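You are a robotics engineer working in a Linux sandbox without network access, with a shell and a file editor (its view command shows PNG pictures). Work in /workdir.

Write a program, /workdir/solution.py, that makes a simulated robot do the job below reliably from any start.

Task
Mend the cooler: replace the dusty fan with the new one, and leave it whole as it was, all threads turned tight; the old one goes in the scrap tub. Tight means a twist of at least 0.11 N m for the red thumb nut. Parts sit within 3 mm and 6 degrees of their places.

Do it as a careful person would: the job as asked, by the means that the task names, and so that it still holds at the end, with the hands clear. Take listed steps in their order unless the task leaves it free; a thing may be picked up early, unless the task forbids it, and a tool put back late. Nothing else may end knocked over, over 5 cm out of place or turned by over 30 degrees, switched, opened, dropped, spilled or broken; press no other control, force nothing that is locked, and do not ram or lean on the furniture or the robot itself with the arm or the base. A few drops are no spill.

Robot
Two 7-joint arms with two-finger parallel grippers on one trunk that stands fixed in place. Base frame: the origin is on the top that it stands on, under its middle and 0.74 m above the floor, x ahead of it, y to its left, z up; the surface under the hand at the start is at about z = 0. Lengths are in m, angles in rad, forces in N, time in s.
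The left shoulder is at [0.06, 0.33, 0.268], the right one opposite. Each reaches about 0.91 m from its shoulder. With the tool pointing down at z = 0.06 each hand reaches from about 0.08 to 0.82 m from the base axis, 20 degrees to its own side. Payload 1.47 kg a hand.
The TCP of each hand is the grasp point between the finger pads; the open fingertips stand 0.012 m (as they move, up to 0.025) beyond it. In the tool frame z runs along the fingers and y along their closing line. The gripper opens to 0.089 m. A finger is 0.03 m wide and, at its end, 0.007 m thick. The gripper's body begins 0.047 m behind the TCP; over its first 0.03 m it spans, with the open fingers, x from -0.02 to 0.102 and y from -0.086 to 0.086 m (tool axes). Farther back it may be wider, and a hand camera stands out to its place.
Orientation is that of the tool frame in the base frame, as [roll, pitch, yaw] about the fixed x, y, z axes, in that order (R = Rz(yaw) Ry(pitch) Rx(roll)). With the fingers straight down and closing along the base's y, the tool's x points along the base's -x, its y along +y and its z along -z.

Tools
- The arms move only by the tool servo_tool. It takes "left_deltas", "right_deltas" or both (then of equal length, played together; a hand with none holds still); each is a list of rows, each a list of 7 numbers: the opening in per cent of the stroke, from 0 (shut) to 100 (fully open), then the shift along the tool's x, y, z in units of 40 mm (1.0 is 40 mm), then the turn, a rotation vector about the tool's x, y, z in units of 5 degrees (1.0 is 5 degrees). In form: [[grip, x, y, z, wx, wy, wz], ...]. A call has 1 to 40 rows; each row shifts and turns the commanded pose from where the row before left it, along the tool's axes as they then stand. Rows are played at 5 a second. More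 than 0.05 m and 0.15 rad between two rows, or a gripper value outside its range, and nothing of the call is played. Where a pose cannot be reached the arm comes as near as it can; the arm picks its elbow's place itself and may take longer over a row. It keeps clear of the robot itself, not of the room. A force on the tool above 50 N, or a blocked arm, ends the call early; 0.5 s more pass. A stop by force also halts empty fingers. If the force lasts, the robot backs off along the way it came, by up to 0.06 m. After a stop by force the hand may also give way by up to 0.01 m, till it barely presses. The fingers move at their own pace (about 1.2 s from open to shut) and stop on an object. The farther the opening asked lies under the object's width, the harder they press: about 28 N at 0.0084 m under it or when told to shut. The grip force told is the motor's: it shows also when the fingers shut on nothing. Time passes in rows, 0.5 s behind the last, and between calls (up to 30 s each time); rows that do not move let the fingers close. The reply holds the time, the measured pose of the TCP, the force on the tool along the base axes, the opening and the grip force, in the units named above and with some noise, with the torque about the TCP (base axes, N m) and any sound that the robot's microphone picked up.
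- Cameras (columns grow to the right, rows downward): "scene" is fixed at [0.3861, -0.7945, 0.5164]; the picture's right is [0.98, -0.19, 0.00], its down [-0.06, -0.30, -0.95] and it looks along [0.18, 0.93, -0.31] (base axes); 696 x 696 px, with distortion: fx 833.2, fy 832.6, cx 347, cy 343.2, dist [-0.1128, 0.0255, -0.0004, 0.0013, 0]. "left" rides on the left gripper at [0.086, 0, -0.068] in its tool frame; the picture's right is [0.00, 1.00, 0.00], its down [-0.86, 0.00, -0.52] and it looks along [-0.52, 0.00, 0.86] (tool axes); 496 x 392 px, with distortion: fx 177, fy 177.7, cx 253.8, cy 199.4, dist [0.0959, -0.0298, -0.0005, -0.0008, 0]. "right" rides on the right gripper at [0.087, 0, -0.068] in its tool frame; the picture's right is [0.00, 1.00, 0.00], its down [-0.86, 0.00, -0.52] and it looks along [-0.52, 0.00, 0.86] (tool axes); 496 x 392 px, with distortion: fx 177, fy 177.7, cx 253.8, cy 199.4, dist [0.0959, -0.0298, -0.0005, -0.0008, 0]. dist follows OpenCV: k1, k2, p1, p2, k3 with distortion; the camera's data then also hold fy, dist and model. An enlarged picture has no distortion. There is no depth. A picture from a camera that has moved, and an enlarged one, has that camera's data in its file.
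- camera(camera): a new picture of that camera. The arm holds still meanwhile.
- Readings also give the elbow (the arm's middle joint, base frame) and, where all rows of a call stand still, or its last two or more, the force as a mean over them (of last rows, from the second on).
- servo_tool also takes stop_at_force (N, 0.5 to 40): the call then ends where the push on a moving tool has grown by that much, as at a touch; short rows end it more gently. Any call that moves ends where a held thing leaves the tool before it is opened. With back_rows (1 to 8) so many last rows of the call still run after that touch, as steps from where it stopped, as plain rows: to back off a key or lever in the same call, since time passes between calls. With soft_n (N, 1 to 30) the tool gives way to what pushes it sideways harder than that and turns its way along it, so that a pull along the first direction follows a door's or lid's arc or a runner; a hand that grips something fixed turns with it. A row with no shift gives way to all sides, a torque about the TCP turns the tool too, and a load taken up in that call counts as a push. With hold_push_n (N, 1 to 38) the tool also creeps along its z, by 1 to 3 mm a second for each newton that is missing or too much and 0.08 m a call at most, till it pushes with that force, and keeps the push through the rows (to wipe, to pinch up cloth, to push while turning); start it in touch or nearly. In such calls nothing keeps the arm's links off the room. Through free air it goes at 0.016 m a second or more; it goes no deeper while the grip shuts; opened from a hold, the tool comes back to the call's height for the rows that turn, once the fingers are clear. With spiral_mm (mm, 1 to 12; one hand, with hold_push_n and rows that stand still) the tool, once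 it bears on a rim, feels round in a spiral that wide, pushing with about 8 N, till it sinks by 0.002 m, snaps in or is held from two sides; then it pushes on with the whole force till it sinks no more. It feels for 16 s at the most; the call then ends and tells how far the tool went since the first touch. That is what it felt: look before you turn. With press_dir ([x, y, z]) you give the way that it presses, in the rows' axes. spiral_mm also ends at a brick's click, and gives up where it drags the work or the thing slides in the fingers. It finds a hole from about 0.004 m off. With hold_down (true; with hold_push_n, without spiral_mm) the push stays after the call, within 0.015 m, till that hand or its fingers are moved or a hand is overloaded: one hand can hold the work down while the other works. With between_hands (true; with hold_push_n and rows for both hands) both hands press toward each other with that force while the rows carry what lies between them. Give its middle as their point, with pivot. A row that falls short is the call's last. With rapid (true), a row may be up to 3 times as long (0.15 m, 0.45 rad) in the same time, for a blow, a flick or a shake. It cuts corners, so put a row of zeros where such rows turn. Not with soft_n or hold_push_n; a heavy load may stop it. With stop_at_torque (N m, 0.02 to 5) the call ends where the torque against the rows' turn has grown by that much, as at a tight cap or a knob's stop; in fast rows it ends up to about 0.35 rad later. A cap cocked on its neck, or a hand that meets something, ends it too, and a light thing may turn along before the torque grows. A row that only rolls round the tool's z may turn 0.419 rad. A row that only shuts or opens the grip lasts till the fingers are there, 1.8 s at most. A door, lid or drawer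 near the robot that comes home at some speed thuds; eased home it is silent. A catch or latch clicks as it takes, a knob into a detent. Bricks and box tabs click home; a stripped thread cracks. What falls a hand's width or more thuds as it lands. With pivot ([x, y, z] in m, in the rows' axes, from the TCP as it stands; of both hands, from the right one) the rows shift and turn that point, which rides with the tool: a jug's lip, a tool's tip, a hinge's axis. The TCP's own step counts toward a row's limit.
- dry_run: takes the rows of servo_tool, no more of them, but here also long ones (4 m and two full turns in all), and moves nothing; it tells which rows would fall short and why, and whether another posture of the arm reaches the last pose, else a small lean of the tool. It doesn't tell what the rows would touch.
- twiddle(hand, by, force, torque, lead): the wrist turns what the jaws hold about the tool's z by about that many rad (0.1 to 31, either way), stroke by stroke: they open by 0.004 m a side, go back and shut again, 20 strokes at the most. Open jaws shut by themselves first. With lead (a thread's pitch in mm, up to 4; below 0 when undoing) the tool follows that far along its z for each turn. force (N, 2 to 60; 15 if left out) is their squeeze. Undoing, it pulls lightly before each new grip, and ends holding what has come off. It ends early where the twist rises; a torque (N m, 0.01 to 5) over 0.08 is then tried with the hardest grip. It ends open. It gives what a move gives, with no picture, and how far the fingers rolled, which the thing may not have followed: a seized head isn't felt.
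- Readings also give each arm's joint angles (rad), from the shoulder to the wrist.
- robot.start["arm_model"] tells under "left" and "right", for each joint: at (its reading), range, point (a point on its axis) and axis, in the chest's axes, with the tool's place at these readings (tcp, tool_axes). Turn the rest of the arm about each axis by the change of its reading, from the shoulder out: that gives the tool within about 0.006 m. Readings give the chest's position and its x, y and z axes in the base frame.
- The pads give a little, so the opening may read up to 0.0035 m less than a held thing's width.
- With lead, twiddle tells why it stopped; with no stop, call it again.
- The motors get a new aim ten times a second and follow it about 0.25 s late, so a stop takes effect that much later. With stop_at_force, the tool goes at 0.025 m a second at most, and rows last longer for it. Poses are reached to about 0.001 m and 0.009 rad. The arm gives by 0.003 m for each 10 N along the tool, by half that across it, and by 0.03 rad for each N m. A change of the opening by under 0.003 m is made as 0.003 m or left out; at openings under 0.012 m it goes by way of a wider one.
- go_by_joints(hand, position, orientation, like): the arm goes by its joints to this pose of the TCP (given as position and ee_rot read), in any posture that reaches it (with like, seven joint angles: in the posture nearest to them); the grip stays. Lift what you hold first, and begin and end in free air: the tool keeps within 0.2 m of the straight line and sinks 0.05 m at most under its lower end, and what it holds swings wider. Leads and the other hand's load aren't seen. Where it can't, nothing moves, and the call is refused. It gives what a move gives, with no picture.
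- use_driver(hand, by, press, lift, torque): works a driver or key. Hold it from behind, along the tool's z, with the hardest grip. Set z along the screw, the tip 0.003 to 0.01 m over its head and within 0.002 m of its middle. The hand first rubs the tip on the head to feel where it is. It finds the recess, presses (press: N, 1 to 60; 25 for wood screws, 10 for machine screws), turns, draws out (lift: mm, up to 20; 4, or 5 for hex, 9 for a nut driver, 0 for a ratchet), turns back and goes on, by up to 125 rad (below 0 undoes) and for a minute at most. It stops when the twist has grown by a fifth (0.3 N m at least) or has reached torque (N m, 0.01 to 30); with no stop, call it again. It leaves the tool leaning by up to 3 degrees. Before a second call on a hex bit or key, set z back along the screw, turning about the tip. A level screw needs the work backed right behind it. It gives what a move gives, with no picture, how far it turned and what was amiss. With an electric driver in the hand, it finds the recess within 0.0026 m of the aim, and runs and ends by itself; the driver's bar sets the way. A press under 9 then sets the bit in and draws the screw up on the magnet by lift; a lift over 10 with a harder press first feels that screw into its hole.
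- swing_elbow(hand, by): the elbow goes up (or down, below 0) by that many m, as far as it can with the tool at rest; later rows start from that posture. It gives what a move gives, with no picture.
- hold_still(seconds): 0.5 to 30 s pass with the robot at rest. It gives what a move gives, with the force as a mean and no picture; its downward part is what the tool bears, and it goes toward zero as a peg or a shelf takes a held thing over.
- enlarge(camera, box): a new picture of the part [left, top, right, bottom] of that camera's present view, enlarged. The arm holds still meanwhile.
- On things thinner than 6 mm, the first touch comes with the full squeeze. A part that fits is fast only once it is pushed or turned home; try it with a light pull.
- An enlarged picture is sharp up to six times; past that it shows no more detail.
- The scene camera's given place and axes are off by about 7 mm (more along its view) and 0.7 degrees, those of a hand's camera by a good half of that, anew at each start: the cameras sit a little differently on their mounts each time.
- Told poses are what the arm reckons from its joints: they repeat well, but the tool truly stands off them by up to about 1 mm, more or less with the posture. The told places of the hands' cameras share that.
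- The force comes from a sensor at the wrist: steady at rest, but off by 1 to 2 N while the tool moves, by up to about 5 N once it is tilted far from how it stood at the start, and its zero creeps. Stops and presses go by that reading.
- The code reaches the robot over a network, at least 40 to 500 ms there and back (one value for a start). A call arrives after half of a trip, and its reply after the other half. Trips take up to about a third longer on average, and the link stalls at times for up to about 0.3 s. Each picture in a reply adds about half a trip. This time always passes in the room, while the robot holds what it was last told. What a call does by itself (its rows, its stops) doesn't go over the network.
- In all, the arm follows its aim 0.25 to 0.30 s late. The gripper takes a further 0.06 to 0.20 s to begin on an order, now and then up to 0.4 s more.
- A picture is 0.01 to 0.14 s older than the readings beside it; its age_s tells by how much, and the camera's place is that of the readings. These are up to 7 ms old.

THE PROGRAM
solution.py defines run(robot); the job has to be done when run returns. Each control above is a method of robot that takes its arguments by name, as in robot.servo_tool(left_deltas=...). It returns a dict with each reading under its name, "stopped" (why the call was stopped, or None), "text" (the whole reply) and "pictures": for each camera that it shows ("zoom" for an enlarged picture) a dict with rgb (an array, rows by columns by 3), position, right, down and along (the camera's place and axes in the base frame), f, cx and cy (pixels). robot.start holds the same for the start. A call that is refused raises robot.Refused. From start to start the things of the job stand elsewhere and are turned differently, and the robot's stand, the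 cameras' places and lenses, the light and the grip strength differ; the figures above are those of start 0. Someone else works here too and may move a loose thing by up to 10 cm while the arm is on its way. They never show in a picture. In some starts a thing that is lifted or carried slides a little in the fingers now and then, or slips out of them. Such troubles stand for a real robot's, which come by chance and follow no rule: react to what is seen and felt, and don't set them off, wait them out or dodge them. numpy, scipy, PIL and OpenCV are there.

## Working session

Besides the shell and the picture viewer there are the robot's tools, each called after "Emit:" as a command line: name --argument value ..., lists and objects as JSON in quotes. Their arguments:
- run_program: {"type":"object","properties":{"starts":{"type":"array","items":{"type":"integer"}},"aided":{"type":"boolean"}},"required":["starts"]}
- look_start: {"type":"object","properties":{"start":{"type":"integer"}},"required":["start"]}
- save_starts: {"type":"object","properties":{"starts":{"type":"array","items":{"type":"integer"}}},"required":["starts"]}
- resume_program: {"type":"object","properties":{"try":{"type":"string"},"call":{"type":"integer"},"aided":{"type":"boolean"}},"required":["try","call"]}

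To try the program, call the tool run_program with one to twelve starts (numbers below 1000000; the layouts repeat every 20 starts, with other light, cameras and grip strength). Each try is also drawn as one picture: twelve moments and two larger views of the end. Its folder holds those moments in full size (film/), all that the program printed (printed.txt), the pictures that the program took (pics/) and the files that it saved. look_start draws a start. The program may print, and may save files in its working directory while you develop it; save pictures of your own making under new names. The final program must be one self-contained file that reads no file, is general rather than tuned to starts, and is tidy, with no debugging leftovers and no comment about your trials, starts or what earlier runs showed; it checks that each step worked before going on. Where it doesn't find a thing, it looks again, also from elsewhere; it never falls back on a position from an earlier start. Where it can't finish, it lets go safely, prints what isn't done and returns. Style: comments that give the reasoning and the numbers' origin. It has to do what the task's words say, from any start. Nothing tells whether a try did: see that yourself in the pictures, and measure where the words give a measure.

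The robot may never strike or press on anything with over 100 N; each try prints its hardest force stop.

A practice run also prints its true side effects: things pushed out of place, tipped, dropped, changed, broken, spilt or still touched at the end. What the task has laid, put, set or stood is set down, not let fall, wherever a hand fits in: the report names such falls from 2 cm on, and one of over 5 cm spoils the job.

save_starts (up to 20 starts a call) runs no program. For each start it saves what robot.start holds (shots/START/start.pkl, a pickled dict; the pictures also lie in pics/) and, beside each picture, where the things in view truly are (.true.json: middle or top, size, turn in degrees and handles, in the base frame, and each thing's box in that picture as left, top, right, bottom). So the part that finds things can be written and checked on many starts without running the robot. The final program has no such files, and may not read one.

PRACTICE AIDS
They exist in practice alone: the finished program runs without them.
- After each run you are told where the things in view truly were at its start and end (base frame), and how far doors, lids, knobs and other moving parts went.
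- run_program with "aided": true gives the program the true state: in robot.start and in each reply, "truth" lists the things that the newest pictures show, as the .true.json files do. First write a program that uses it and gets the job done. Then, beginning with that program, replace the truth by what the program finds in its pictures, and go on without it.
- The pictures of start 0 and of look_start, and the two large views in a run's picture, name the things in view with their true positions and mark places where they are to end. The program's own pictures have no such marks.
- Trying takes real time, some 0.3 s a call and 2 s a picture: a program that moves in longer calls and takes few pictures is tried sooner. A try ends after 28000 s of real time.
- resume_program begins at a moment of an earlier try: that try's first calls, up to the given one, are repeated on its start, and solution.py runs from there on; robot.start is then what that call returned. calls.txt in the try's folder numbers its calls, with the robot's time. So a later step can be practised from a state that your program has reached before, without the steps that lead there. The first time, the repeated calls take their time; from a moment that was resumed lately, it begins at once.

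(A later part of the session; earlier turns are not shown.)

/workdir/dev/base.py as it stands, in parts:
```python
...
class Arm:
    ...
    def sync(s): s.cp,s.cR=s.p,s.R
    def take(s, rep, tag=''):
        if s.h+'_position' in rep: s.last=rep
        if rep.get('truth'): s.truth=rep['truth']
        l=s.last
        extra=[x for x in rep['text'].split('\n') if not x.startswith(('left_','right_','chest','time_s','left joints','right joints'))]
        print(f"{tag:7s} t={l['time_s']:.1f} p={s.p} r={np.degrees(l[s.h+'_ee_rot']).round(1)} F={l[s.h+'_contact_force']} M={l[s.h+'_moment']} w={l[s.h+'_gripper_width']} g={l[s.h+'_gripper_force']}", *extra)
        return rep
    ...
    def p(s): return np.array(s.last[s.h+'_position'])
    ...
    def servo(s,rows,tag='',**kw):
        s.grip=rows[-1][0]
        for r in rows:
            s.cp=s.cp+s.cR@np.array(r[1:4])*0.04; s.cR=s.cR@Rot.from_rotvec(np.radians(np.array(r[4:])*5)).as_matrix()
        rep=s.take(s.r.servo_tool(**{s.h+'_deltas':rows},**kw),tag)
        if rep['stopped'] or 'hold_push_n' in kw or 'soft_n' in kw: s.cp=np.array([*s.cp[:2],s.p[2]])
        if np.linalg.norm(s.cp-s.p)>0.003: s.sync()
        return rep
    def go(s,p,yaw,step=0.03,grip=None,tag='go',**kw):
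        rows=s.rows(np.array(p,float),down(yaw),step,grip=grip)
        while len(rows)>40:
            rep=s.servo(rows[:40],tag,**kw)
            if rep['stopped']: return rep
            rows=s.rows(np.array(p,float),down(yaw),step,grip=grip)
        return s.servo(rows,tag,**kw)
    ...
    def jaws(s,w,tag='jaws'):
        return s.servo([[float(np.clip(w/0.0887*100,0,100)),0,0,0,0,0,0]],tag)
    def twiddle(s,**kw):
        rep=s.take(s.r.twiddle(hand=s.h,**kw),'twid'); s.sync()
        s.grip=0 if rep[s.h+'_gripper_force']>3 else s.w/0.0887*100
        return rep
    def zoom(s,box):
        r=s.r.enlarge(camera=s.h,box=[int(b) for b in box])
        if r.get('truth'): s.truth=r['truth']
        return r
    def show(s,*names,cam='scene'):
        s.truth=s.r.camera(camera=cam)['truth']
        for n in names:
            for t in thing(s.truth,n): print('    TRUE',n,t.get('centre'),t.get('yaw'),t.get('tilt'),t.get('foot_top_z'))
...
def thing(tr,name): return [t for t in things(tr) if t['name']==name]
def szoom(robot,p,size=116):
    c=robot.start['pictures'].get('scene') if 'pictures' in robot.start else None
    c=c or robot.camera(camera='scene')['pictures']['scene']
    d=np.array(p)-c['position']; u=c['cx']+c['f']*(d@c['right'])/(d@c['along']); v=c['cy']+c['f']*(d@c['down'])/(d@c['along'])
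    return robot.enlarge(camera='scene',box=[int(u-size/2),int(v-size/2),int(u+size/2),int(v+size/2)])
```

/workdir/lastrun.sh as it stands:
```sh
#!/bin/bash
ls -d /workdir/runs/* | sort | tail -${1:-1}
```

View /workdir/view/a.png

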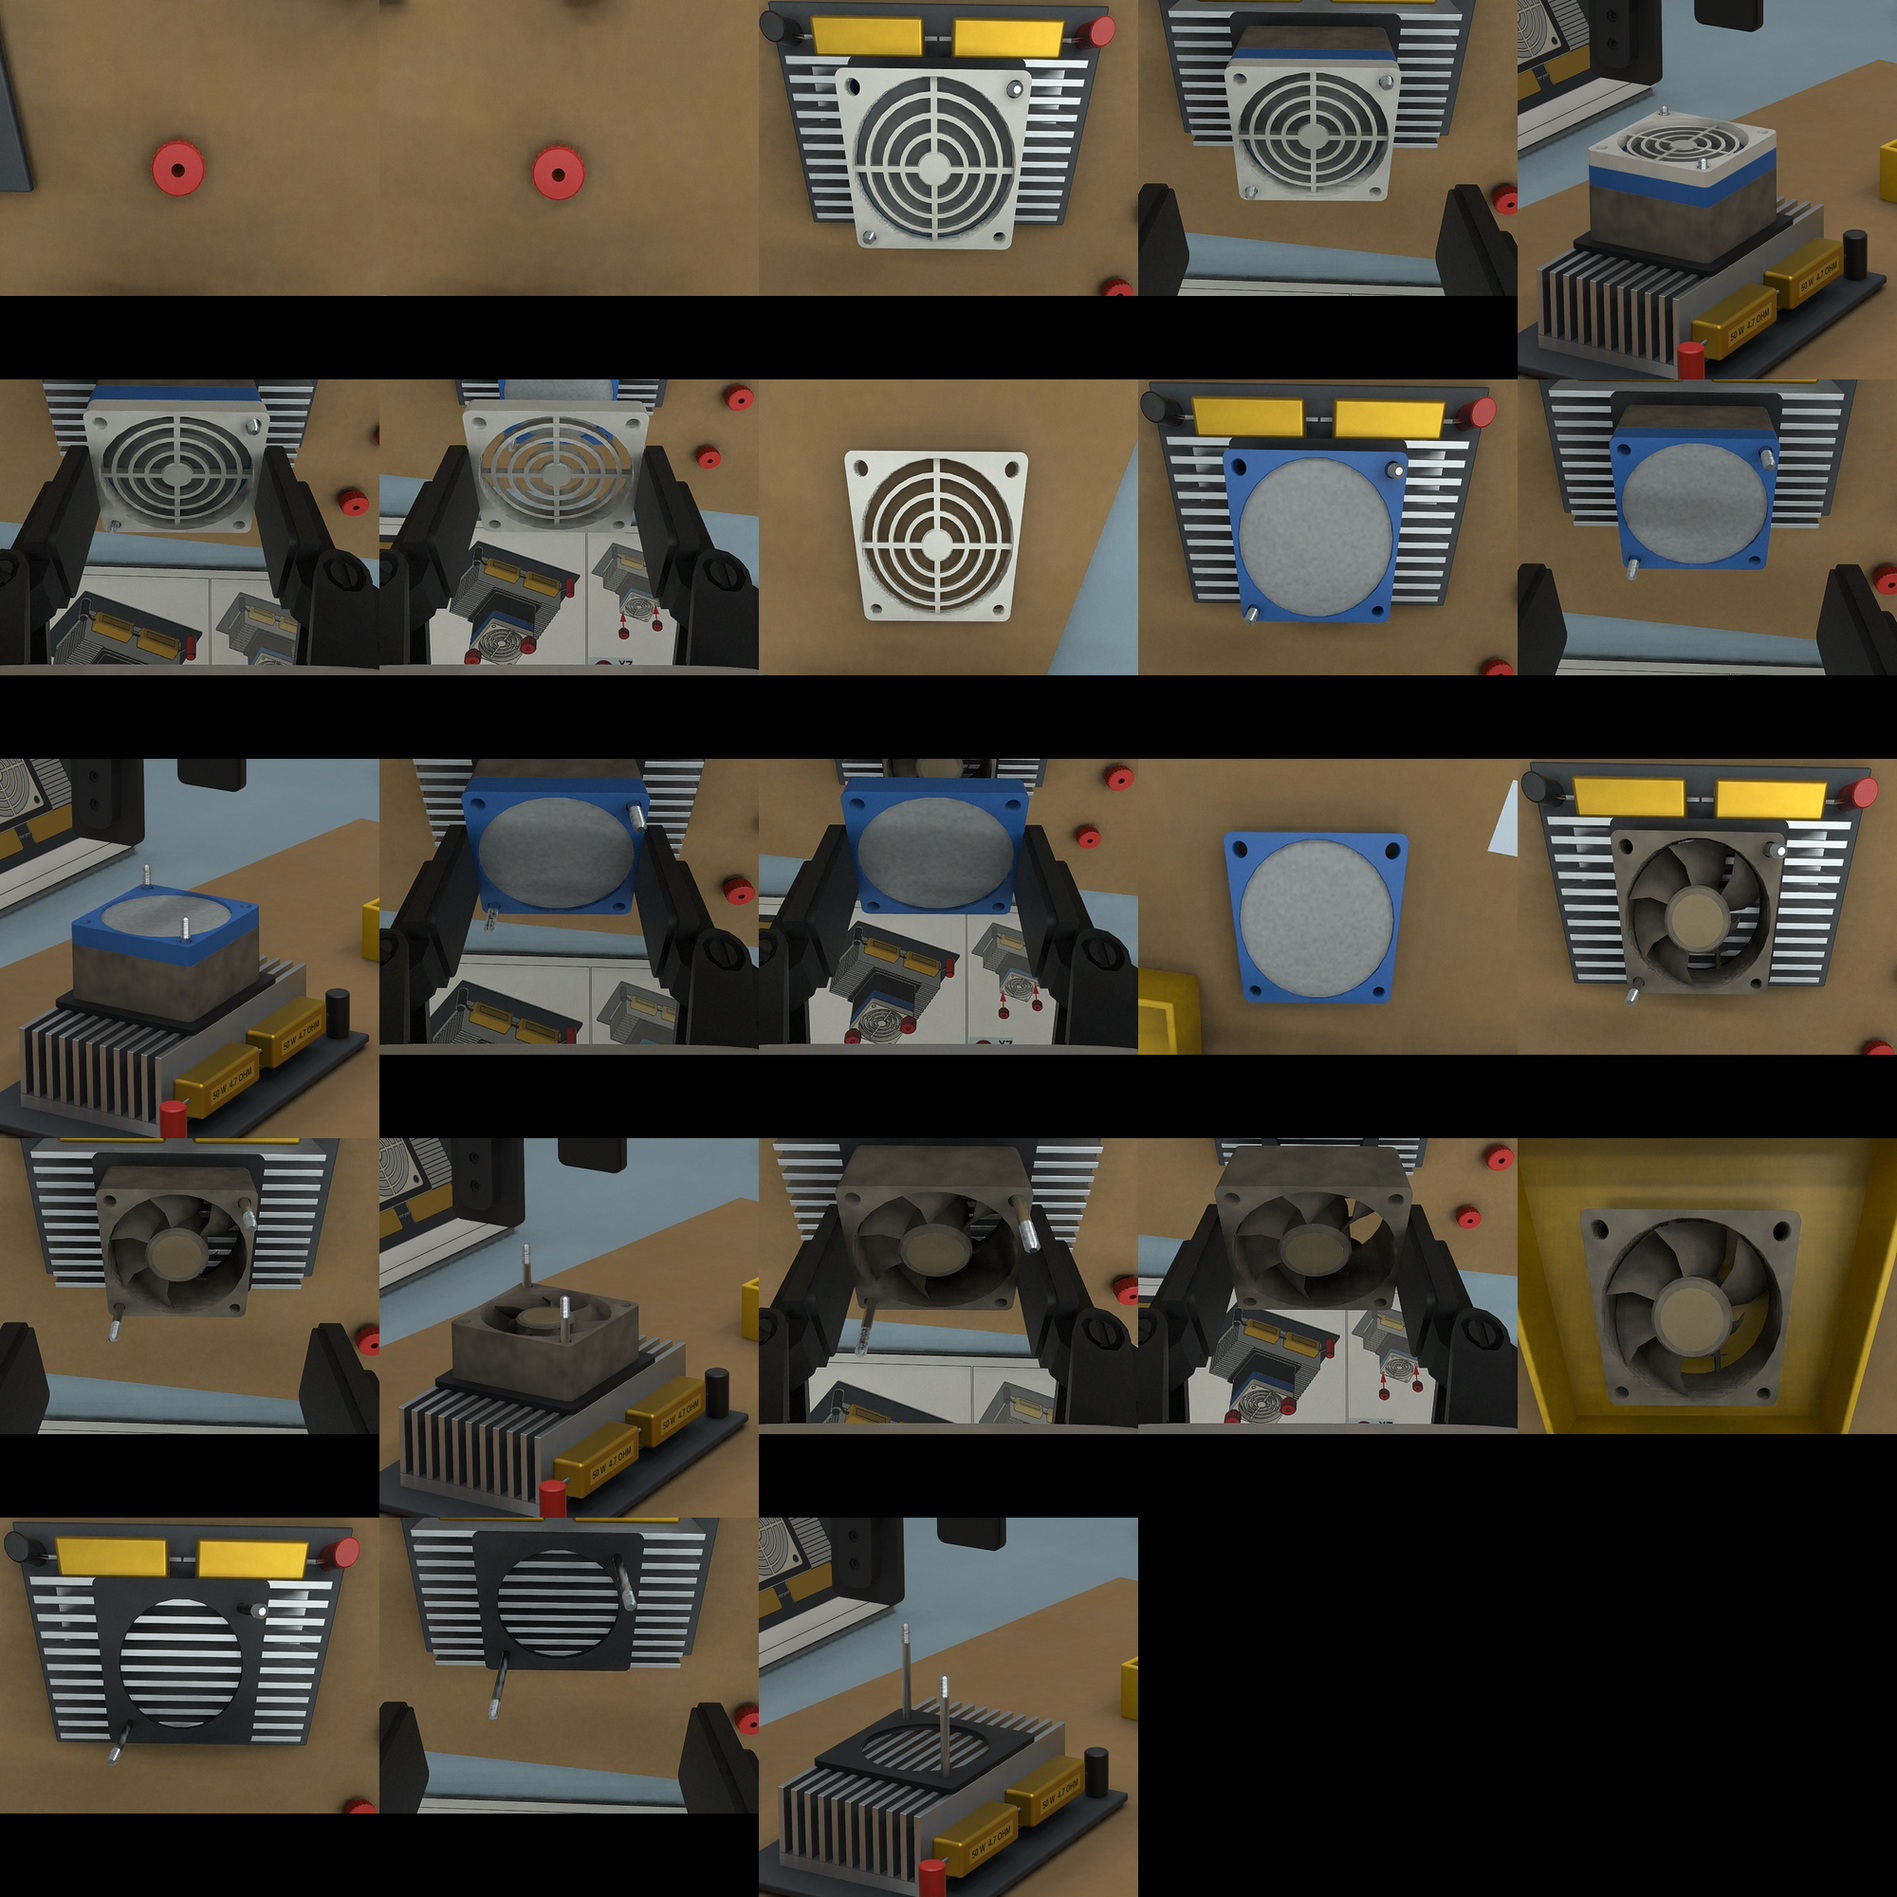

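```bash
cd /workdir; cat > dev/e6.py <<'EOF'
def run(robot):
    L=Arm(robot,'left')
    y=np.radians(53-90)
    c=np.array([0.517,0.2757])
    f=np.array([0.44,0.09]); fy=np.radians(8)
    L.go([*f,0.17],fy)
    L.go([*f,0.021+0.0212],fy)
    L.jaws(0.056)
    L.go([*f,0.17],fy)
    L.zoom([170,190,340,360])
    L.go([*c,0.17],y)
    X=np.array([np.cos(y),np.sin(y)]); Y=np.array([-X[1],X[0]])
    for dx,dy,da in [(0,0,0),(0.7,0,0),(-.7,0,0),(0,.7,0),(0,-.7,0),(1.4,0,0),(-1.4,0,0),(0,1.4,0),(0,-1.4,0),(2.1,0,0),(-2.1,0,0),(0,2.1,0),(0,-2.1,0),(0,0,2),(0,0,-2)]:
        q=c+(dx*X+dy*Y)/1000; yy=y+np.radians(da)
        print('TEST',dx,dy,da)
        L.go([*q,0.142],yy)
        L.go([*q,0.136],yy)
        L.go([*q,0.122],yy,step=0.001,stop_at_force=4,tag='ins')
        print('   off',((L.p[:2]-c)@X*1000).round(2),((L.p[:2]-c)@Y*1000).round(2), round(np.degrees(L.yaw-y),2))
        L.go([*L.cp[:2],0.142],yy,step=0.004)
        L.show('new fan','dummy load')
EOF
cat dev/base.py dev/e6.py > solution.py; tail -1 runs/007_start2/calls.txt
```

```text
128 426.1 s camera
```

Emit:
resume_program --try "007_start2" --call 128 --aided true

```text
start 2: the program ran to its end; ended at 531 s after 81 calls; force stops 0; side effects: load fan is still touched; picture: runs/008_start2/film.png
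truly, at the start (base frame, m): dummy load middle [0.52, 0.274, 0.053], turned 53.0 degrees; new fan middle [0.44, 0.09, 0.021], turned -172.0 degrees; blue dust filter middle [0.517, 0.276, 0.082], turned 53.0 degrees; white finger guard middle [0.517, 0.276, 0.09], turned 53.0 degrees; red thumb nut middle [0.522, 0.241, 0.1], turned 53.0 degrees; red thumb nut middle [0.513, 0.311, 0.1], turned 53.0 degrees; dusty fan middle [0.517, 0.276, 0.066], turned 53.0 degrees; scrap tub top [0.705, 0.418, 0.012], turned 44.0 degrees; cooler leaflet middle [0.328, 0.517, 0.133], turned 50.0 degrees; cooler project board middle [0.544, 0.289, 0.004], turned 44.0 degrees
truly, at the end (base frame, m): dummy load middle [0.519, 0.274, 0.053], turned 53.0 degrees; new fan middle [0.517, 0.276, 0.121], turned 141.0 degrees; blue dust filter middle [0.687, 0.287, 0.013], turned 53.0 degrees; white finger guard middle [0.288, 0.166, 0.012], turned 53.0 degrees; red thumb nut middle [0.402, 0.192, 0.014], turned -128.0 degrees; red thumb nut middle [0.359, 0.236, 0.014], turned -128.0 degrees; dusty fan middle [0.705, 0.418, 0.025], turned 44.0 degrees; scrap tub top [0.705, 0.418, 0.012], turned 44.0 degrees; cooler project board middle [0.544, 0.289, 0.004], turned 44.0 degrees; scrap tub middle [0.705, 0.418, 0.022], turned 44.0 degrees; cooler leaflet middle [0.328, 0.517, 0.133], turned 50.0 degrees
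[0.108, 0.133]
    TRUE dummy load [0.519, 0.274, 0.053] 53.0 0 [0.008, 0.098]
TEST 0 -2.1 0
go      t=514.9 p=[0.5148 0.2737 0.1418] r=[179.9   0.1 -37.2] F=[0.0, 0.1, -0.5] M=[-0.03, 0.01, -0.01] w=0.0599 g=16.8
go      t=515.8 p=[0.515  0.2738 0.1363] r=[179.9   0.1 -37.2] F=[0.3, 0.1, -0.5] M=[-0.03, 0.04, 0.0] w=0.0599 g=16.9
ins     t=518.2 p=[0.5158 0.2747 0.131 ] r=[-179.7    0.1  -37.1] F=[0.6, 1.0, 0.3] M=[0.01, 0.01, 0.0] w=0.0599 g=16.5 stopped in row 9 (left hand): the force on the tool changed by as much as was asked; the commanded pose now lies on the row's line, as far along as the tool got
   off -0.36 -1.52 -0.13
go      t=519.4 p=[0.5152 0.2738 0.1426] r=[179.8  -0.2 -37.1] F=[0.0, 0.2, -0.7] M=[-0.04, 0.01, -0.01] w=0.0599 g=16.5
    TRUE new fan [0.516, 0.274, 0.121] 143.0 0 [0.108, 0.134]
    TRUE dummy load [0.519, 0.274, 0.053] 53.0 0 [0.008, 0.098]
TEST 0 0 2
go      t=520.4 p=[0.5168 0.2762 0.1425] r=[179.8  -0.2 -35.3] F=[0.3, 0.1, -0.6] M=[-0.02, 0.04, -0.01] w=0.0599 g=16.3
go      t=521.4 p=[0.5158 0.2758 0.1367] r=[179.8  -0.1 -35.4] F=[0.1, 0.2, -0.3] M=[-0.04, 0.01, -0.01] w=0.0599 g=16.7
ins     t=524.0 p=[0.5166 0.2756 0.1309] r=[179.8  -0.2 -35.5] F=[0.1, 0.5, 0.4] M=[-0.1, 0.02, -0.11] w=0.0599 g=16.8 stopped in row 9 (left hand): the force on the tool changed by as much as was asked; the commanded pose now lies on the row's line, as far along as the tool got
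   off -0.26 -0.32 1.48
go      t=525.2 p=[0.5162 0.2757 0.1423] r=[179.9  -0.2 -34.9] F=[0.0, 0.3, -0.5] M=[-0.06, 0.01, -0.01] w=0.0599 g=16.9
    TRUE new fan [0.517, 0.276, 0.121] 145.0 0 [0.108, 0.133]
    TRUE dummy load [0.519, 0.274, 0.053] 53.0 0 [0.008, 0.098]
TEST 0 0 -2
go      t=526.2 p=[0.5161 0.2758 0.1417] r=[179.8  -0.2 -38.9] F=[0.0, 0.1, -0.8] M=[-0.03, 0.01, -0.01] w=0.0599 g=17.2
go      t=527.0 p=[0.5165 0.276  0.1363] r=[179.8  -0.1 -38.8] F=[0.1, 0.4, -0.5] M=[-0.08, 0.02, -0.01] w=0.0599 g=17.0
ins     t=529.2 p=[0.5161 0.2758 0.131 ] r=[179.9   0.  -38.7] F=[-0.5, 0.0, -0.1] M=[-0.03, 0.02, 0.01] w=0.0599 g=17.0 stopped in row 8 (left hand): the force on the tool changed by as much as was asked; the commanded pose now lies on the row's line, as far along as the tool got
   off -0.78 -0.46 -1.67
go      t=530.4 p=[0.5165 0.2759 0.1427] r=[179.9   0.  -39.2] F=[-0.1, 0.1, -0.6] M=[-0.02, -0.01, -0.01] w=0.0599 g=16.7
    TRUE new fan [0.517, 0.276, 0.121] 141.0 0 [0.108, 0.134]
    TRUE dummy load [0.519, 0.274, 0.053] 53.0 0 [0.008, 0.098]
```

```bash
cd $(/workdir/lastrun.sh); grep -v "^go" printed.txt | cut -c1-150
```

```text
jaws    t=432.0 p=[0.4393 0.0899 0.0425] r=[-179.9    0.2    8.1] F=[-0.1, 0.5, 0.2] M=[-0.05, 0.01, -0.01] w=0.0599 g=16.7
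TEST 0 0 0
ins     t=441.1 p=[0.5163 0.2757 0.1222] r=[179.9   0.1 -37.2] F=[0.2, 0.2, -0.5] M=[-0.03, 0.02, -0.01] w=0.0599 g=16.9
   off -0.56 -0.42 -0.18
    TRUE new fan [0.517, 0.276, 0.12] 143.0 0 [0.108, 0.133]
    TRUE dummy load [0.52, 0.274, 0.053] 53.0 0 [0.008, 0.098]
TEST 0.7 0 0
ins     t=448.2 p=[0.5166 0.2756 0.1217] r=[179.9   0.  -37.2] F=[-0.1, 0.2, -0.7] M=[-0.04, -0.02, -0.01] w=0.0599 g=16.7
   off -0.26 -0.32 -0.18
    TRUE new fan [0.518, 0.276, 0.12] 143.0 0 [0.107, 0.133]
    TRUE dummy load [0.52, 0.274, 0.053] 53.0 0 [0.008, 0.098]
TEST -0.7 0 0
ins     t=455.4 p=[0.516  0.2755 0.1212] r=[179.9   0.  -37.2] F=[0.3, 0.2, -0.7] M=[-0.03, 0.01, -0.01] w=0.0599 g=16.4
   off -0.68 -0.76 -0.18
    TRUE new fan [0.517, 0.276, 0.12] 143.0 0 [0.107, 0.132]
    TRUE dummy load [0.52, 0.274, 0.053] 53.0 0 [0.008, 0.098]
TEST 0 0.7 0
ins     t=462.7 p=[0.5169 0.2761 0.1215] r=[179.9   0.  -37.2] F=[0.2, 0.3, -0.4] M=[-0.06, 0.03, -0.01] w=0.0599 g=17.0
   off -0.32 0.26 -0.18
    TRUE new fan [0.518, 0.276, 0.119] 143.0 0 [0.107, 0.132]
    TRUE dummy load [0.52, 0.274, 0.053] 53.0 0 [0.008, 0.098]
TEST 0 -0.7 0
ins     t=469.8 p=[0.5162 0.2753 0.1207] r=[179.9   0.1 -37.2] F=[0.1, 0.3, -0.4] M=[-0.03, -0.01, -0.02] w=0.0599 g=16.8
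   off -0.4 -0.8 -0.18
    TRUE new fan [0.517, 0.275, 0.119] 143.0 0 [0.107, 0.132]
    TRUE dummy load [0.52, 0.274, 0.053] 53.0 0 [0.008, 0.098]
TEST 1.4 0 0
ins     t=475.6 p=[0.5171 0.2753 0.1305] r=[179.9   0.1 -37.2] F=[-0.2, 0.6, -0.5] M=[-0.04, 0.02, -0.01] w=0.0599 g=16.7 stopped in row 7 (left hand)
   off 0.32 -0.26 -0.18
    TRUE new fan [0.519, 0.274, 0.12] 143.0 0 [0.108, 0.133]
    TRUE dummy load [0.52, 0.274, 0.053] 53.0 0 [0.008, 0.098]
TEST -1.4 0 0
ins     t=482.1 p=[0.5158 0.2757 0.1228] r=[-179.9   -0.1  -37.3] F=[2.6, -1.0, 0.3] M=[-0.04, -0.05, -0.08] w=0.0599 g=16.9
   off -0.96 -0.72 -0.3
    TRUE new fan [0.516, 0.276, 0.12] 143.0 0 [0.107, 0.133]
    TRUE dummy load [0.519, 0.274, 0.053] 53.0 0 [0.008, 0.098]
TEST 0 1.4 0
ins     t=488.0 p=[0.5173 0.2762 0.131 ] r=[179.9   0.1 -37.1] F=[-0.5, -0.5, 0.3] M=[-0.01, 0.05, 0.01] w=0.0599 g=17.3 stopped in row 8 (left hand):
   off -0.06 0.58 -0.13
    TRUE new fan [0.518, 0.277, 0.121] 143.0 0 [0.108, 0.134]
    TRUE dummy load [0.519, 0.274, 0.053] 53.0 0 [0.008, 0.098]
TEST 0 -1.4 0
ins     t=494.8 p=[0.516  0.2752 0.1235] r=[180.    0.1 -37.2] F=[0.8, 1.4, -1.0] M=[-0.01, -0.02, -0.01] w=0.0599 g=16.4 stopped in row 14 (left hand
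   off -0.5 -1.0 -0.18
    TRUE new fan [0.516, 0.274, 0.121] 143.0 0 [0.108, 0.133]
    TRUE dummy load [0.519, 0.274, 0.053] 53.0 0 [0.008, 0.098]
TEST 2.1 0 0
ins     t=500.3 p=[0.5183 0.2739 0.1325] r=[180.    0.1 -37.2] F=[-0.1, 0.0, 0.6] M=[-0.02, 0.01, -0.01] w=0.0599 g=16.3 stopped in row 7 (left hand):
   off 2.12 -0.66 -0.18
    TRUE new fan [0.519, 0.274, 0.12] 143.0 0 [0.108, 0.133]
    TRUE dummy load [0.519, 0.274, 0.053] 53.0 0 [0.008, 0.098]
TEST -2.1 0 0
ins     t=506.9 p=[0.5156 0.276  0.1225] r=[180.   -0.1 -37.2] F=[2.6, -0.7, 0.5] M=[-0.06, -0.05, -0.05] w=0.0599 g=16.7
   off -1.3 -0.6 -0.18
    TRUE new fan [0.515, 0.277, 0.12] 143.0 0 [0.107, 0.132]
    TRUE dummy load [0.519, 0.274, 0.053] 53.0 0 [0.008, 0.098]
TEST 0 2.1 0
ins     t=512.7 p=[0.5179 0.2777 0.1322] r=[-180.     0.1  -37.2] F=[0.1, -0.2, 0.3] M=[0.0, 0.03, -0.01] w=0.0599 g=17.1 stopped in row 7 (left hand)
   off -0.48 2.14 -0.18
    TRUE new fan [0.518, 0.278, 0.121] 143.0 0 [0.108, 0.133]
    TRUE dummy load [0.519, 0.274, 0.053] 53.0 0 [0.008, 0.098]
TEST 0 -2.1 0
ins     t=518.2 p=[0.5158 0.2747 0.131 ] r=[-179.7    0.1  -37.1] F=[0.6, 1.0, 0.3] M=[0.01, 0.01, 0.0] w=0.0599 g=16.5 stopped in row 9 (left hand): 
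   off -0.36 -1.52 -0.13
    TRUE new fan [0.516, 0.274, 0.121] 143.0 0 [0.108, 0.134]
    TRUE dummy load [0.519, 0.274, 0.053] 53.0 0 [0.008, 0.098]
TEST 0 0 2
ins     t=524.0 p=[0.5166 0.2756 0.1309] r=[179.8  -0.2 -35.5] F=[0.1, 0.5, 0.4] M=[-0.1, 0.02, -0.11] w=0.0599 g=16.8 stopped in row 9 (left hand): t
   off -0.26 -0.32 1.48
    TRUE new fan [0.517, 0.276, 0.121] 145.0 0 [0.108, 0.133]
    TRUE dummy load [0.519, 0.274, 0.053] 53.0 0 [0.008, 0.098]
TEST 0 0 -2
ins     t=529.2 p=[0.5161 0.2758 0.131 ] r=[179.9   0.  -38.7] F=[-0.5, 0.0, -0.1] M=[-0.03, 0.02, 0.01] w=0.0599 g=17.0 stopped in row 8 (left hand):
   off -0.78 -0.46 -1.67
    TRUE new fan [0.517, 0.276, 0.121] 141.0 0 [0.108, 0.134]
    TRUE dummy load [0.519, 0.274, 0.053] 53.0 0 [0.008, 0.098]
```

```bash
cd /workdir; cat > dev/e7.py <<'EOF'
def run(robot):
    L=Arm(robot,'left')
    y=np.radians(53-90)
    c=np.array([0.5164,0.2757])
    def seat(zc,zs):
        L.go([*c,0.17],y); L.go([*c,zc+0.01],y); L.go([*c,zc+0.003],y)
        L.go([*c,zc-0.006],y,step=0.001,stop_at_force=6,tag='ins')
        L.go([*L.p[:2],zs-0.003],y,step=0.002,stop_at_force=8,tag='seat')
        L.jaws(0.07); L.go([*c,0.17],y)
    seat(0.1322,0.053+0.0342)
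    for name,xy,bot in (('blue dust filter',[0.687,0.287],0.078),('white finger guard',[0.288,0.166],0.087)):
        L.go([*xy,0.17],y); L.go([*xy,0.008+0.002+0.0212],y); L.jaws(0.056); L.go([*xy,0.17],y)
        seat(0.098+0.0232,bot+0.0232)
        L.show(name,'new fan','dummy load')
    a=np.radians(53+45); D=0.03536*np.array([np.cos(a),np.sin(a)])
    xy=[0.402,0.192]; n=c-D+[0.0003,0]
    y=np.radians(90)
    L.go([*xy,0.17],np.radians(20),grip=36);L.go([*xy,0.17],y); L.go([*xy,0.008+0.004+0.0253],y); L.jaws(0.014); L.go([*xy,0.17],y)
    L.zoom([200,220,310,330])
    L.go([*n,0.17],y); L.go([*n,0.131],y)
    szoom(robot,[*n,0.1])
    L.go([*n,0.122],y,step=0.001,stop_at_force=3,tag='touch')
    L.show('red thumb nut')
    L.servo([[L.grip,0,0,0,0,0,0]]*5,'push',hold_push_n=5)
    for k in range(2):
        L.servo([[L.grip,0,0,0,0,0,2.5]]*8,'roll',hold_push_n=4,stop_at_torque=0.06)
        L.show('red thumb nut','dummy load')
    L.sync()
    L.go(L.p+[0,0,0.004],L.yaw,step=0.001,stop_at_force=6,tag='pull')
    L.show('red thumb nut','dummy load')
    szoom(robot,[*n,0.1])
EOF
cat dev/base.py dev/e7.py > solution.py; tail -1 runs/008_start2/calls.txt
```

```text
209 530.5 s camera
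```

Emit:
resume_program --try "008_start2" --call 209 --aided true

```text
start 2: the program ran to its end; ended at 607 s after 50 calls; force stops 0; side effects: load nut is still touched; picture: runs/009_start2/film.png
truly, at the start (base frame, m): dummy load middle [0.52, 0.274, 0.053], turned 53.0 degrees; new fan middle [0.44, 0.09, 0.021], turned -172.0 degrees; blue dust filter middle [0.517, 0.276, 0.082], turned 53.0 degrees; white finger guard middle [0.517, 0.276, 0.09], turned 53.0 degrees; red thumb nut middle [0.522, 0.241, 0.1], turned 53.0 degrees; red thumb nut middle [0.513, 0.311, 0.1], turned 53.0 degrees; dusty fan middle [0.517, 0.276, 0.066], turned 53.0 degrees; scrap tub top [0.705, 0.418, 0.012], turned 44.0 degrees; cooler leaflet middle [0.328, 0.517, 0.133], turned 50.0 degrees; cooler project board middle [0.544, 0.289, 0.004], turned 44.0 degrees
truly, at the end (base frame, m): dummy load middle [0.519, 0.274, 0.053], turned 52.0 degrees; new fan middle [0.516, 0.275, 0.066], turned 142.0 degrees; blue dust filter middle [0.516, 0.275, 0.083], turned 52.0 degrees; white finger guard middle [0.516, 0.275, 0.091], turned 52.0 degrees; red thumb nut middle [0.521, 0.24, 0.103], turned 28.0 degrees; red thumb nut middle [0.359, 0.236, 0.014], turned -128.0 degrees; dusty fan middle [0.705, 0.418, 0.025], turned 44.0 degrees; scrap tub top [0.705, 0.418, 0.012], turned 44.0 degrees; cooler project board middle [0.544, 0.289, 0.004], turned 44.0 degrees; scrap tub middle [0.705, 0.418, 0.022], turned 44.0 degrees; cooler leaflet middle [0.328, 0.517, 0.133], turned 50.0 degrees
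.091] 53.0 0 [0.087, 0.094]
    TRUE new fan [0.517, 0.276, 0.066] 143.0 0 [0.053, 0.078]
    TRUE dummy load [0.519, 0.274, 0.053] 53.0 0 [0.008, 0.098]
go      t=585.7 p=[0.4017 0.1912 0.17  ] r=[180.   -0.3  20. ] F=[0.0, -0.1, 0.0] M=[-0.01, 0.01, -0.01] w=0.0317 g=0.0
go      t=588.4 p=[0.4018 0.1917 0.1694] r=[-180.     0.1   90.3] F=[0.0, 0.3, 0.1] M=[-0.07, 0.0, -0.01] w=0.0317 g=0.0
go      t=590.0 p=[0.4017 0.1917 0.0371] r=[180.    0.1  90.1] F=[0.1, 0.2, -0.2] M=[-0.05, 0.0, 0.0] w=0.0317 g=0.0
jaws    t=591.7 p=[0.4013 0.1917 0.0377] r=[180.    0.1  90.1] F=[0.1, 0.1, -0.2] M=[-0.03, 0.02, 0.0] w=0.0187 g=16.2
go      t=593.4 p=[0.4011 0.1919 0.1697] r=[-179.9    0.1   90.1] F=[0.1, 0.1, -0.3] M=[-0.03, 0.02, -0.01] w=0.0187 g=16.6
go      t=595.3 p=[0.5215 0.24   0.1694] r=[180.    0.   90.1] F=[0.0, 0.0, -0.1] M=[-0.01, -0.01, 0.0] w=0.0187 g=16.1
go      t=596.4 p=[0.5208 0.2396 0.1311] r=[180.    0.1  90.1] F=[0.0, 0.1, 0.1] M=[-0.03, -0.01, 0.0] w=0.0187 g=15.4
touch   t=598.5 p=[0.5219 0.2394 0.1271] r=[179.8   0.1  90.1] F=[1.1, -0.7, 0.2] M=[-0.04, -0.08, 0.01] w=0.0187 g=16.0 stopped in row 6 (left hand): the force on the tool changed by as much as was asked; the commanded pose now lies on the row's line, as far along as the tool got
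    TRUE red thumb nut [0.521, 0.24, 0.103] -131.0 0 [0.097, 0.109]
    TRUE red thumb nut [0.359, 0.236, 0.014] -128.0 0 [0.008, 0.02]
push    t=600.3 p=[0.5219 0.2395 0.127 ] r=[179.8   0.2  90.1] F=[-0.4, -1.8, 5.3] M=[-0.05, -0.03, 0.02] w=0.0187 g=16.4
roll    t=602.5 p=[0.522  0.2394 0.1267] r=[-180.     0.1   -9.8] F=[0.0, -2.5, 5.1] M=[-0.08, -0.02, 0.01] w=0.0187 g=16.3
    TRUE red thumb nut [0.521, 0.24, 0.103] 129.0 0 [0.097, 0.109]
    TRUE red thumb nut [0.359, 0.236, 0.014] -128.0 0 [0.008, 0.02]
    TRUE dummy load [0.519, 0.273, 0.053] 53.0 0 [0.008, 0.098]
roll    t=605.1 p=[0.5216 0.2395 0.1263] r=[-179.8   -0.1 -110.1] F=[0.3, -2.6, 4.4] M=[-0.04, 0.08, 0.01] w=0.0187 g=15.7
    TRUE red thumb nut [0.521, 0.24, 0.103] 28.0 0 [0.097, 0.109]
    TRUE red thumb nut [0.359, 0.236, 0.014] -128.0 0 [0.008, 0.02]
    TRUE dummy load [0.519, 0.273, 0.053] 53.0 0 [0.008, 0.098]
pull    t=606.9 p=[0.521  0.2395 0.1264] r=[ 179.7    0.1 -110.2] F=[1.7, -2.7, -2.9] M=[-0.13, -0.1, 0.01] w=0.0187 g=16.7
    TRUE red thumb nut [0.521, 0.24, 0.103] 28.0 0 [0.097, 0.109]
    TRUE red thumb nut [0.359, 0.236, 0.014] -128.0 0 [0.008, 0.02]
    TRUE dummy load [0.519, 0.274, 0.053] 52.0 0 [0.008, 0.098]
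```

```bash
cd $(/workdir/lastrun.sh); grep -v "^go" printed.txt | cut -c1-250 | head -24
```

```text
ins     t=536.2 p=[0.5166 0.2754 0.1261] r=[179.7   0.1 -36.9] F=[-0.1, 0.3, -0.8] M=[-0.07, -0.02, -0.01] w=0.0599 g=27.2
seat    t=541.6 p=[0.5166 0.2756 0.0871] r=[-179.9    0.1  -37. ] F=[-0.1, 0.3, 0.1] M=[-0.01, -0.02, -0.01] w=0.0599 g=27.7 stopped in row 22 (left hand): the force on the tool changed by as much as was asked; the commanded pose now lies on the row'
jaws    t=542.9 p=[0.5166 0.2755 0.087 ] r=[180.    0.1 -37. ] F=[-0.1, 0.1, -0.2] M=[-0.03, -0.01, -0.01] w=0.0707 g=0.1
jaws    t=549.3 p=[0.6864 0.2866 0.0306] r=[180.    0.2 -37. ] F=[0.1, 0.0, 0.0] M=[-0.02, 0.01, -0.01] w=0.0599 g=17.2
ins     t=557.6 p=[0.5163 0.2756 0.1155] r=[180.    0.2 -37. ] F=[-0.1, 0.2, 0.0] M=[-0.04, -0.04, -0.01] w=0.0599 g=16.5
seat    t=560.1 p=[0.517  0.2755 0.1007] r=[-179.9    0.2  -37. ] F=[-0.6, 0.3, 3.7] M=[0.04, 0.03, 0.03] w=0.0599 g=17.1
jaws    t=562.1 p=[0.5169 0.2756 0.1006] r=[-179.9    0.2  -37. ] F=[-0.1, 0.2, 0.1] M=[-0.05, 0.0, 0.0] w=0.0697 g=0.1
    TRUE blue dust filter [0.517, 0.276, 0.083] 53.0 0 [0.078, 0.087]
    TRUE new fan [0.517, 0.276, 0.066] 143.0 0 [0.053, 0.078]
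    TRUE dummy load [0.519, 0.274, 0.053] 53.0 0 [0.008, 0.098]
jaws    t=569.6 p=[0.2874 0.1655 0.031 ] r=[180.    0.2 -37. ] F=[0.0, 0.1, 0.1] M=[-0.02, 0.01, 0.0] w=0.0599 g=17.3
ins     t=578.5 p=[0.5163 0.2757 0.1151] r=[180.   0. -37.] F=[-0.1, -0.1, -0.2] M=[0.0, -0.01, 0.0] w=0.0599 g=16.4
seat    t=580.1 p=[0.5167 0.2759 0.11  ] r=[-180.     0.2  -37. ] F=[-2.6, 0.2, 6.0] M=[0.08, 0.17, 0.0] w=0.0599 g=16.6
jaws    t=582.0 p=[0.5165 0.2759 0.11  ] r=[-180.     0.1  -37. ] F=[0.0, 0.1, 0.2] M=[-0.02, 0.0, 0.0] w=0.0697 g=0.1
    TRUE white finger guard [0.517, 0.276, 0.091] 53.0 0 [0.087, 0.094]
    TRUE new fan [0.517, 0.276, 0.066] 143.0 0 [0.053, 0.078]
    TRUE dummy load [0.519, 0.274, 0.053] 53.0 0 [0.008, 0.098]
jaws    t=591.7 p=[0.4013 0.1917 0.0377] r=[180.    0.1  90.1] F=[0.1, 0.1, -0.2] M=[-0.03, 0.02, 0.0] w=0.0187 g=16.2
touch   t=598.5 p=[0.5219 0.2394 0.1271] r=[179.8   0.1  90.1] F=[1.1, -0.7, 0.2] M=[-0.04, -0.08, 0.01] w=0.0187 g=16.0 stopped in row 6 (left hand): the force on the tool changed by as much as was asked; the commanded pose now lies on the row's lin
    TRUE red thumb nut [0.521, 0.24, 0.103] -131.0 0 [0.097, 0.109]
    TRUE red thumb nut [0.359, 0.236, 0.014] -128.0 0 [0.008, 0.02]
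push    t=600.3 p=[0.5219 0.2395 0.127 ] r=[179.8   0.2  90.1] F=[-0.4, -1.8, 5.3] M=[-0.05, -0.03, 0.02] w=0.0187 g=16.4
roll    t=602.5 p=[0.522  0.2394 0.1267] r=[-180.     0.1   -9.8] F=[0.0, -2.5, 5.1] M=[-0.08, -0.02, 0.01] w=0.0187 g=16.3
    TRUE red thumb nut [0.521, 0.24, 0.103] 129.0 0 [0.097, 0.109]
```

```bash
cd /workdir; cat > dev/e8.py <<'EOF'
def run(robot):
    L=Arm(robot,'left'); L.grip=0.014/0.0887*100
    L.go(L.p-[0,0,0.0005],L.yaw)
    for k in range(4):
        r=L.twiddle(by=31,lead=0.7,force=15,torque=0.16)
        L.show('red thumb nut','dummy load')
        if 'stopped:' in r['text']: break
    print({k:v for k,v in r.items() if not k.startswith(('left','right','chest','text','truth'))})
    L.jaws(0.0)
    L.take(robot.hold_still(seconds=0.5),'still')
    for k in range(10):
        L.servo([[0,0,0,0,0,0,0.2],[0,0,0,0,0,0,0],[0,0,0,0,0,0,0]],'turn')
        if k%3==0: L.show('red thumb nut','dummy load')
EOF
cat dev/base.py dev/e8.py > solution.py; tail -1 runs/009_start2/calls.txt
```

```text
259 607.2 s enlarge
```

Emit:
resume_program --try "009_start2" --call 259 --aided true

```text
start 2: the program ran to its end; ended at 738 s after 21 calls; force stops 0; side effects: load nut is still touched; picture: runs/010_start2/film.png
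truly, at the start (base frame, m): dummy load middle [0.52, 0.274, 0.053], turned 53.0 degrees; new fan middle [0.44, 0.09, 0.021], turned -172.0 degrees; blue dust filter middle [0.517, 0.276, 0.082], turned 53.0 degrees; white finger guard middle [0.517, 0.276, 0.09], turned 53.0 degrees; red thumb nut middle [0.522, 0.241, 0.1], turned 53.0 degrees; red thumb nut middle [0.513, 0.311, 0.1], turned 53.0 degrees; dusty fan middle [0.517, 0.276, 0.066], turned 53.0 degrees; scrap tub top [0.705, 0.418, 0.012], turned 44.0 degrees; cooler leaflet middle [0.328, 0.517, 0.133], turned 50.0 degrees; cooler project board middle [0.544, 0.289, 0.004], turned 44.0 degrees
truly, at the end (base frame, m): dummy load middle [0.518, 0.274, 0.053], turned 52.0 degrees; new fan middle [0.516, 0.275, 0.066], turned 142.0 degrees; blue dust filter middle [0.516, 0.276, 0.082], turned 52.0 degrees; white finger guard middle [0.516, 0.276, 0.09], turned 52.0 degrees; red thumb nut middle [0.52, 0.24, 0.1], turned -67.0 degrees; red thumb nut middle [0.359, 0.236, 0.014], turned -128.0 degrees; dusty fan middle [0.705, 0.418, 0.025], turned 44.0 degrees; scrap tub top [0.705, 0.418, 0.012], turned 44.0 degrees; cooler project board middle [0.544, 0.289, 0.004], turned 44.0 degrees; scrap tub middle [0.705, 0.418, 0.022], turned 44.0 degrees; cooler leaflet middle [0.328, 0.517, 0.133], turned 50.0 degrees
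UE red thumb nut [0.359, 0.236, 0.014] -128.0 0 [0.008, 0.02]
    TRUE dummy load [0.518, 0.274, 0.053] 52.0 0 [0.008, 0.098]
{'stopped': 'the twist at the wrist rose to the torque asked for', 'time_s': 721.9, 'fingers rolled': 9.477, 'strokes': 6, 'pictures': {}}
jaws    t=723.4 p=[0.5203 0.2395 0.1223] r=[179.9   0.5 -15.5] F=[-0.1, 0.3, 0.0] M=[-0.06, -0.02, -0.03] w=0.0187 g=28.0
still   t=724.5 p=[0.5203 0.2395 0.1223] r=[179.9   0.5 -15.5] F=[0.1, 0.2, -0.1] M=[-0.03, 0.01, -0.03] w=0.0187 g=27.3
turn    t=725.7 p=[0.5203 0.2395 0.1223] r=[179.9   0.5 -16.4] F=[0.3, 0.5, -0.1] M=[0.04, 0.02, 0.06] w=0.0187 g=28.5
    TRUE red thumb nut [0.52, 0.24, 0.1] -60.0 0 [0.094, 0.106]
    TRUE red thumb nut [0.359, 0.236, 0.014] -128.0 0 [0.008, 0.02]
    TRUE dummy load [0.518, 0.274, 0.053] 52.0 0 [0.008, 0.098]
turn    t=727.2 p=[0.5203 0.2395 0.1223] r=[179.9   0.6 -17.4] F=[0.2, 0.0, -0.1] M=[0.05, -0.04, 0.03] w=0.0187 g=27.8
turn    t=728.5 p=[0.5203 0.2395 0.1223] r=[179.9   0.6 -18.3] F=[-0.1, -0.1, 0.2] M=[0.05, -0.01, 0.04] w=0.0187 g=27.5
turn    t=729.8 p=[0.5203 0.2395 0.1223] r=[180.    0.5 -19.6] F=[0.0, -0.1, 0.3] M=[0.05, -0.08, 0.07] w=0.0187 g=28.0
    TRUE red thumb nut [0.52, 0.24, 0.1] -63.0 0 [0.094, 0.106]
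    TRUE red thumb nut [0.359, 0.236, 0.014] -128.0 0 [0.008, 0.02]
    TRUE dummy load [0.518, 0.274, 0.053] 52.0 0 [0.008, 0.098]
turn    t=731.2 p=[0.5203 0.2395 0.1222] r=[180.    0.6 -20.5] F=[-0.1, -0.1, 0.3] M=[-0.11, 0.03, 0.08] w=0.0187 g=27.7
turn    t=732.5 p=[0.5203 0.2394 0.1222] r=[-179.9    0.5  -21.4] F=[0.4, -0.2, 0.1] M=[0.04, -0.06, 0.08] w=0.0187 g=27.4
turn    t=733.7 p=[0.5202 0.2394 0.1222] r=[-179.9    0.5  -22.3] F=[-0.5, 0.3, 0.4] M=[0.01, -0.01, 0.16] w=0.0187 g=28.2
    TRUE red thumb nut [0.52, 0.24, 0.1] -65.0 0 [0.094, 0.106]
    TRUE red thumb nut [0.359, 0.236, 0.014] -128.0 0 [0.008, 0.02]
    TRUE dummy load [0.518, 0.274, 0.053] 52.0 0 [0.008, 0.098]
turn    t=735.1 p=[0.5203 0.2395 0.1222] r=[179.8   0.4 -23.6] F=[0.1, -0.4, 0.1] M=[-0.02, -0.06, 0.06] w=0.0187 g=27.2
turn    t=736.4 p=[0.5203 0.2396 0.1222] r=[179.7   0.4 -24.5] F=[-0.9, 0.2, 1.2] M=[-0.16, 0.06, 0.08] w=0.0187 g=28.5
turn    t=737.6 p=[0.5203 0.2396 0.1222] r=[179.7   0.4 -25.4] F=[-0.5, -0.5, 0.2] M=[0.13, -0.1, 0.03] w=0.0187 g=28.2
    TRUE red thumb nut [0.52, 0.24, 0.1] -67.0 0 [0.094, 0.106]
    TRUE red thumb nut [0.359, 0.236, 0.014] -128.0 0 [0.008, 0.02]
    TRUE dummy load [0.518, 0.274, 0.053] 52.0 0 [0.008, 0.098]
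```

```bash
cd $(/workdir/lastrun.sh); grep -v "0.359" printed.txt | cut -c1-350 | head -44
```

```text
go      t=608.1 p=[0.5207 0.2397 0.1264] r=[ 180.     0.1 -110.2] F=[2.2, -2.9, -2.1] M=[-0.08, -0.01, 0.0] w=0.0187 g=16.5
twid    t=668.1 p=[0.5194 0.2392 0.1238] r=[ 179.8   -0.2 -170.3] F=[-0.1, -0.1, -0.1] M=[0.0, -0.02, -0.02] w=0.0288 g=0.1 fingers rolled: 16.755 strokes: 6
    TRUE red thumb nut [0.52, 0.24, 0.101] 147.0 0 [0.095, 0.107]
    TRUE dummy load [0.518, 0.274, 0.053] 52.0 0 [0.008, 0.098]
twid    t=721.9 p=[0.5203 0.2395 0.1223] r=[179.9   0.5 -15.5] F=[0.0, 0.1, -0.2] M=[-0.03, -0.01, -0.01] w=0.0284 g=0.2 fingers rolled: 9.477 strokes: 6 stopped: the twist at the wrist rose to the torque asked for
    TRUE red thumb nut [0.52, 0.24, 0.1] -59.0 0 [0.094, 0.106]
    TRUE dummy load [0.518, 0.274, 0.053] 52.0 0 [0.008, 0.098]
{'stopped': 'the twist at the wrist rose to the torque asked for', 'time_s': 721.9, 'fingers rolled': 9.477, 'strokes': 6, 'pictures': {}}
jaws    t=723.4 p=[0.5203 0.2395 0.1223] r=[179.9   0.5 -15.5] F=[-0.1, 0.3, 0.0] M=[-0.06, -0.02, -0.03] w=0.0187 g=28.0
still   t=724.5 p=[0.5203 0.2395 0.1223] r=[179.9   0.5 -15.5] F=[0.1, 0.2, -0.1] M=[-0.03, 0.01, -0.03] w=0.0187 g=27.3
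turn    t=725.7 p=[0.5203 0.2395 0.1223] r=[179.9   0.5 -16.4] F=[0.3, 0.5, -0.1] M=[0.04, 0.02, 0.06] w=0.0187 g=28.5
    TRUE red thumb nut [0.52, 0.24, 0.1] -60.0 0 [0.094, 0.106]
    TRUE dummy load [0.518, 0.274, 0.053] 52.0 0 [0.008, 0.098]
turn    t=727.2 p=[0.5203 0.2395 0.1223] r=[179.9   0.6 -17.4] F=[0.2, 0.0, -0.1] M=[0.05, -0.04, 0.03] w=0.0187 g=27.8
turn    t=728.5 p=[0.5203 0.2395 0.1223] r=[179.9   0.6 -18.3] F=[-0.1, -0.1, 0.2] M=[0.05, -0.01, 0.04] w=0.0187 g=27.5
turn    t=729.8 p=[0.5203 0.2395 0.1223] r=[180.    0.5 -19.6] F=[0.0, -0.1, 0.3] M=[0.05, -0.08, 0.07] w=0.0187 g=28.0
    TRUE red thumb nut [0.52, 0.24, 0.1] -63.0 0 [0.094, 0.106]
    TRUE dummy load [0.518, 0.274, 0.053] 52.0 0 [0.008, 0.098]
turn    t=731.2 p=[0.5203 0.2395 0.1222] r=[180.    0.6 -20.5] F=[-0.1, -0.1, 0.3] M=[-0.11, 0.03, 0.08] w=0.0187 g=27.7
turn    t=732.5 p=[0.5203 0.2394 0.1222] r=[-179.9    0.5  -21.4] F=[0.4, -0.2, 0.1] M=[0.04, -0.06, 0.08] w=0.0187 g=27.4
turn    t=733.7 p=[0.5202 0.2394 0.1222] r=[-179.9    0.5  -22.3] F=[-0.5, 0.3, 0.4] M=[0.01, -0.01, 0.16] w=0.0187 g=28.2
    TRUE red thumb nut [0.52, 0.24, 0.1] -65.0 0 [0.094, 0.106]
    TRUE dummy load [0.518, 0.274, 0.053] 52.0 0 [0.008, 0.098]
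turn    t=735.1 p=[0.5203 0.2395 0.1222] r=[179.8   0.4 -23.6] F=[0.1, -0.4, 0.1] M=[-0.02, -0.06, 0.06] w=0.0187 g=27.2
turn    t=736.4 p=[0.5203 0.2396 0.1222] r=[179.7   0.4 -24.5] F=[-0.9, 0.2, 1.2] M=[-0.16, 0.06, 0.08] w=0.0187 g=28.5
turn    t=737.6 p=[0.5203 0.2396 0.1222] r=[179.7   0.4 -25.4] F=[-0.5, -0.5, 0.2] M=[0.13, -0.1, 0.03] w=0.0187 g=28.2
    TRUE red thumb nut [0.52, 0.24, 0.1] -67.0 0 [0.094, 0.106]
    TRUE dummy load [0.518, 0.274, 0.053] 52.0 0 [0.008, 0.098]
```

```bash
cd /workdir; cat > dev/e9.py <<'EOF'
def run(robot):
    L=Arm(robot,'left')
    for k in range(22):
        L.r.servo_tool(left_deltas=[[0,0,0,0,0,0,0.4],[0,0,0,0,0,0,0.4]])
        ms=[]
        for j in range(4):
            r=robot.servo_tool(left_deltas=[[0,0,0,0,0,0,0]]); ms.append(r['left_moment'][2])
        tr=robot.camera(camera='scene')['truth']
        n=[t for t in thing(tr,'red thumb nut') if t['centre'][2]>0.05][0]; d=thing(tr,'dummy load')[0]
        print(round(np.degrees(r['left_ee_rot'][2]),1),ms,r['left_contact_force'],r['left_gripper_width'],n['yaw'],d['yaw'],d['centre'],[x for x in r['text'].split('\n') if not x.startswith(('left','right','chest','time'))])
EOF
cat dev/base.py dev/e9.py > solution.py; tail -1 runs/010_start2/calls.txt
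```

```text
280 737.7 s camera
```

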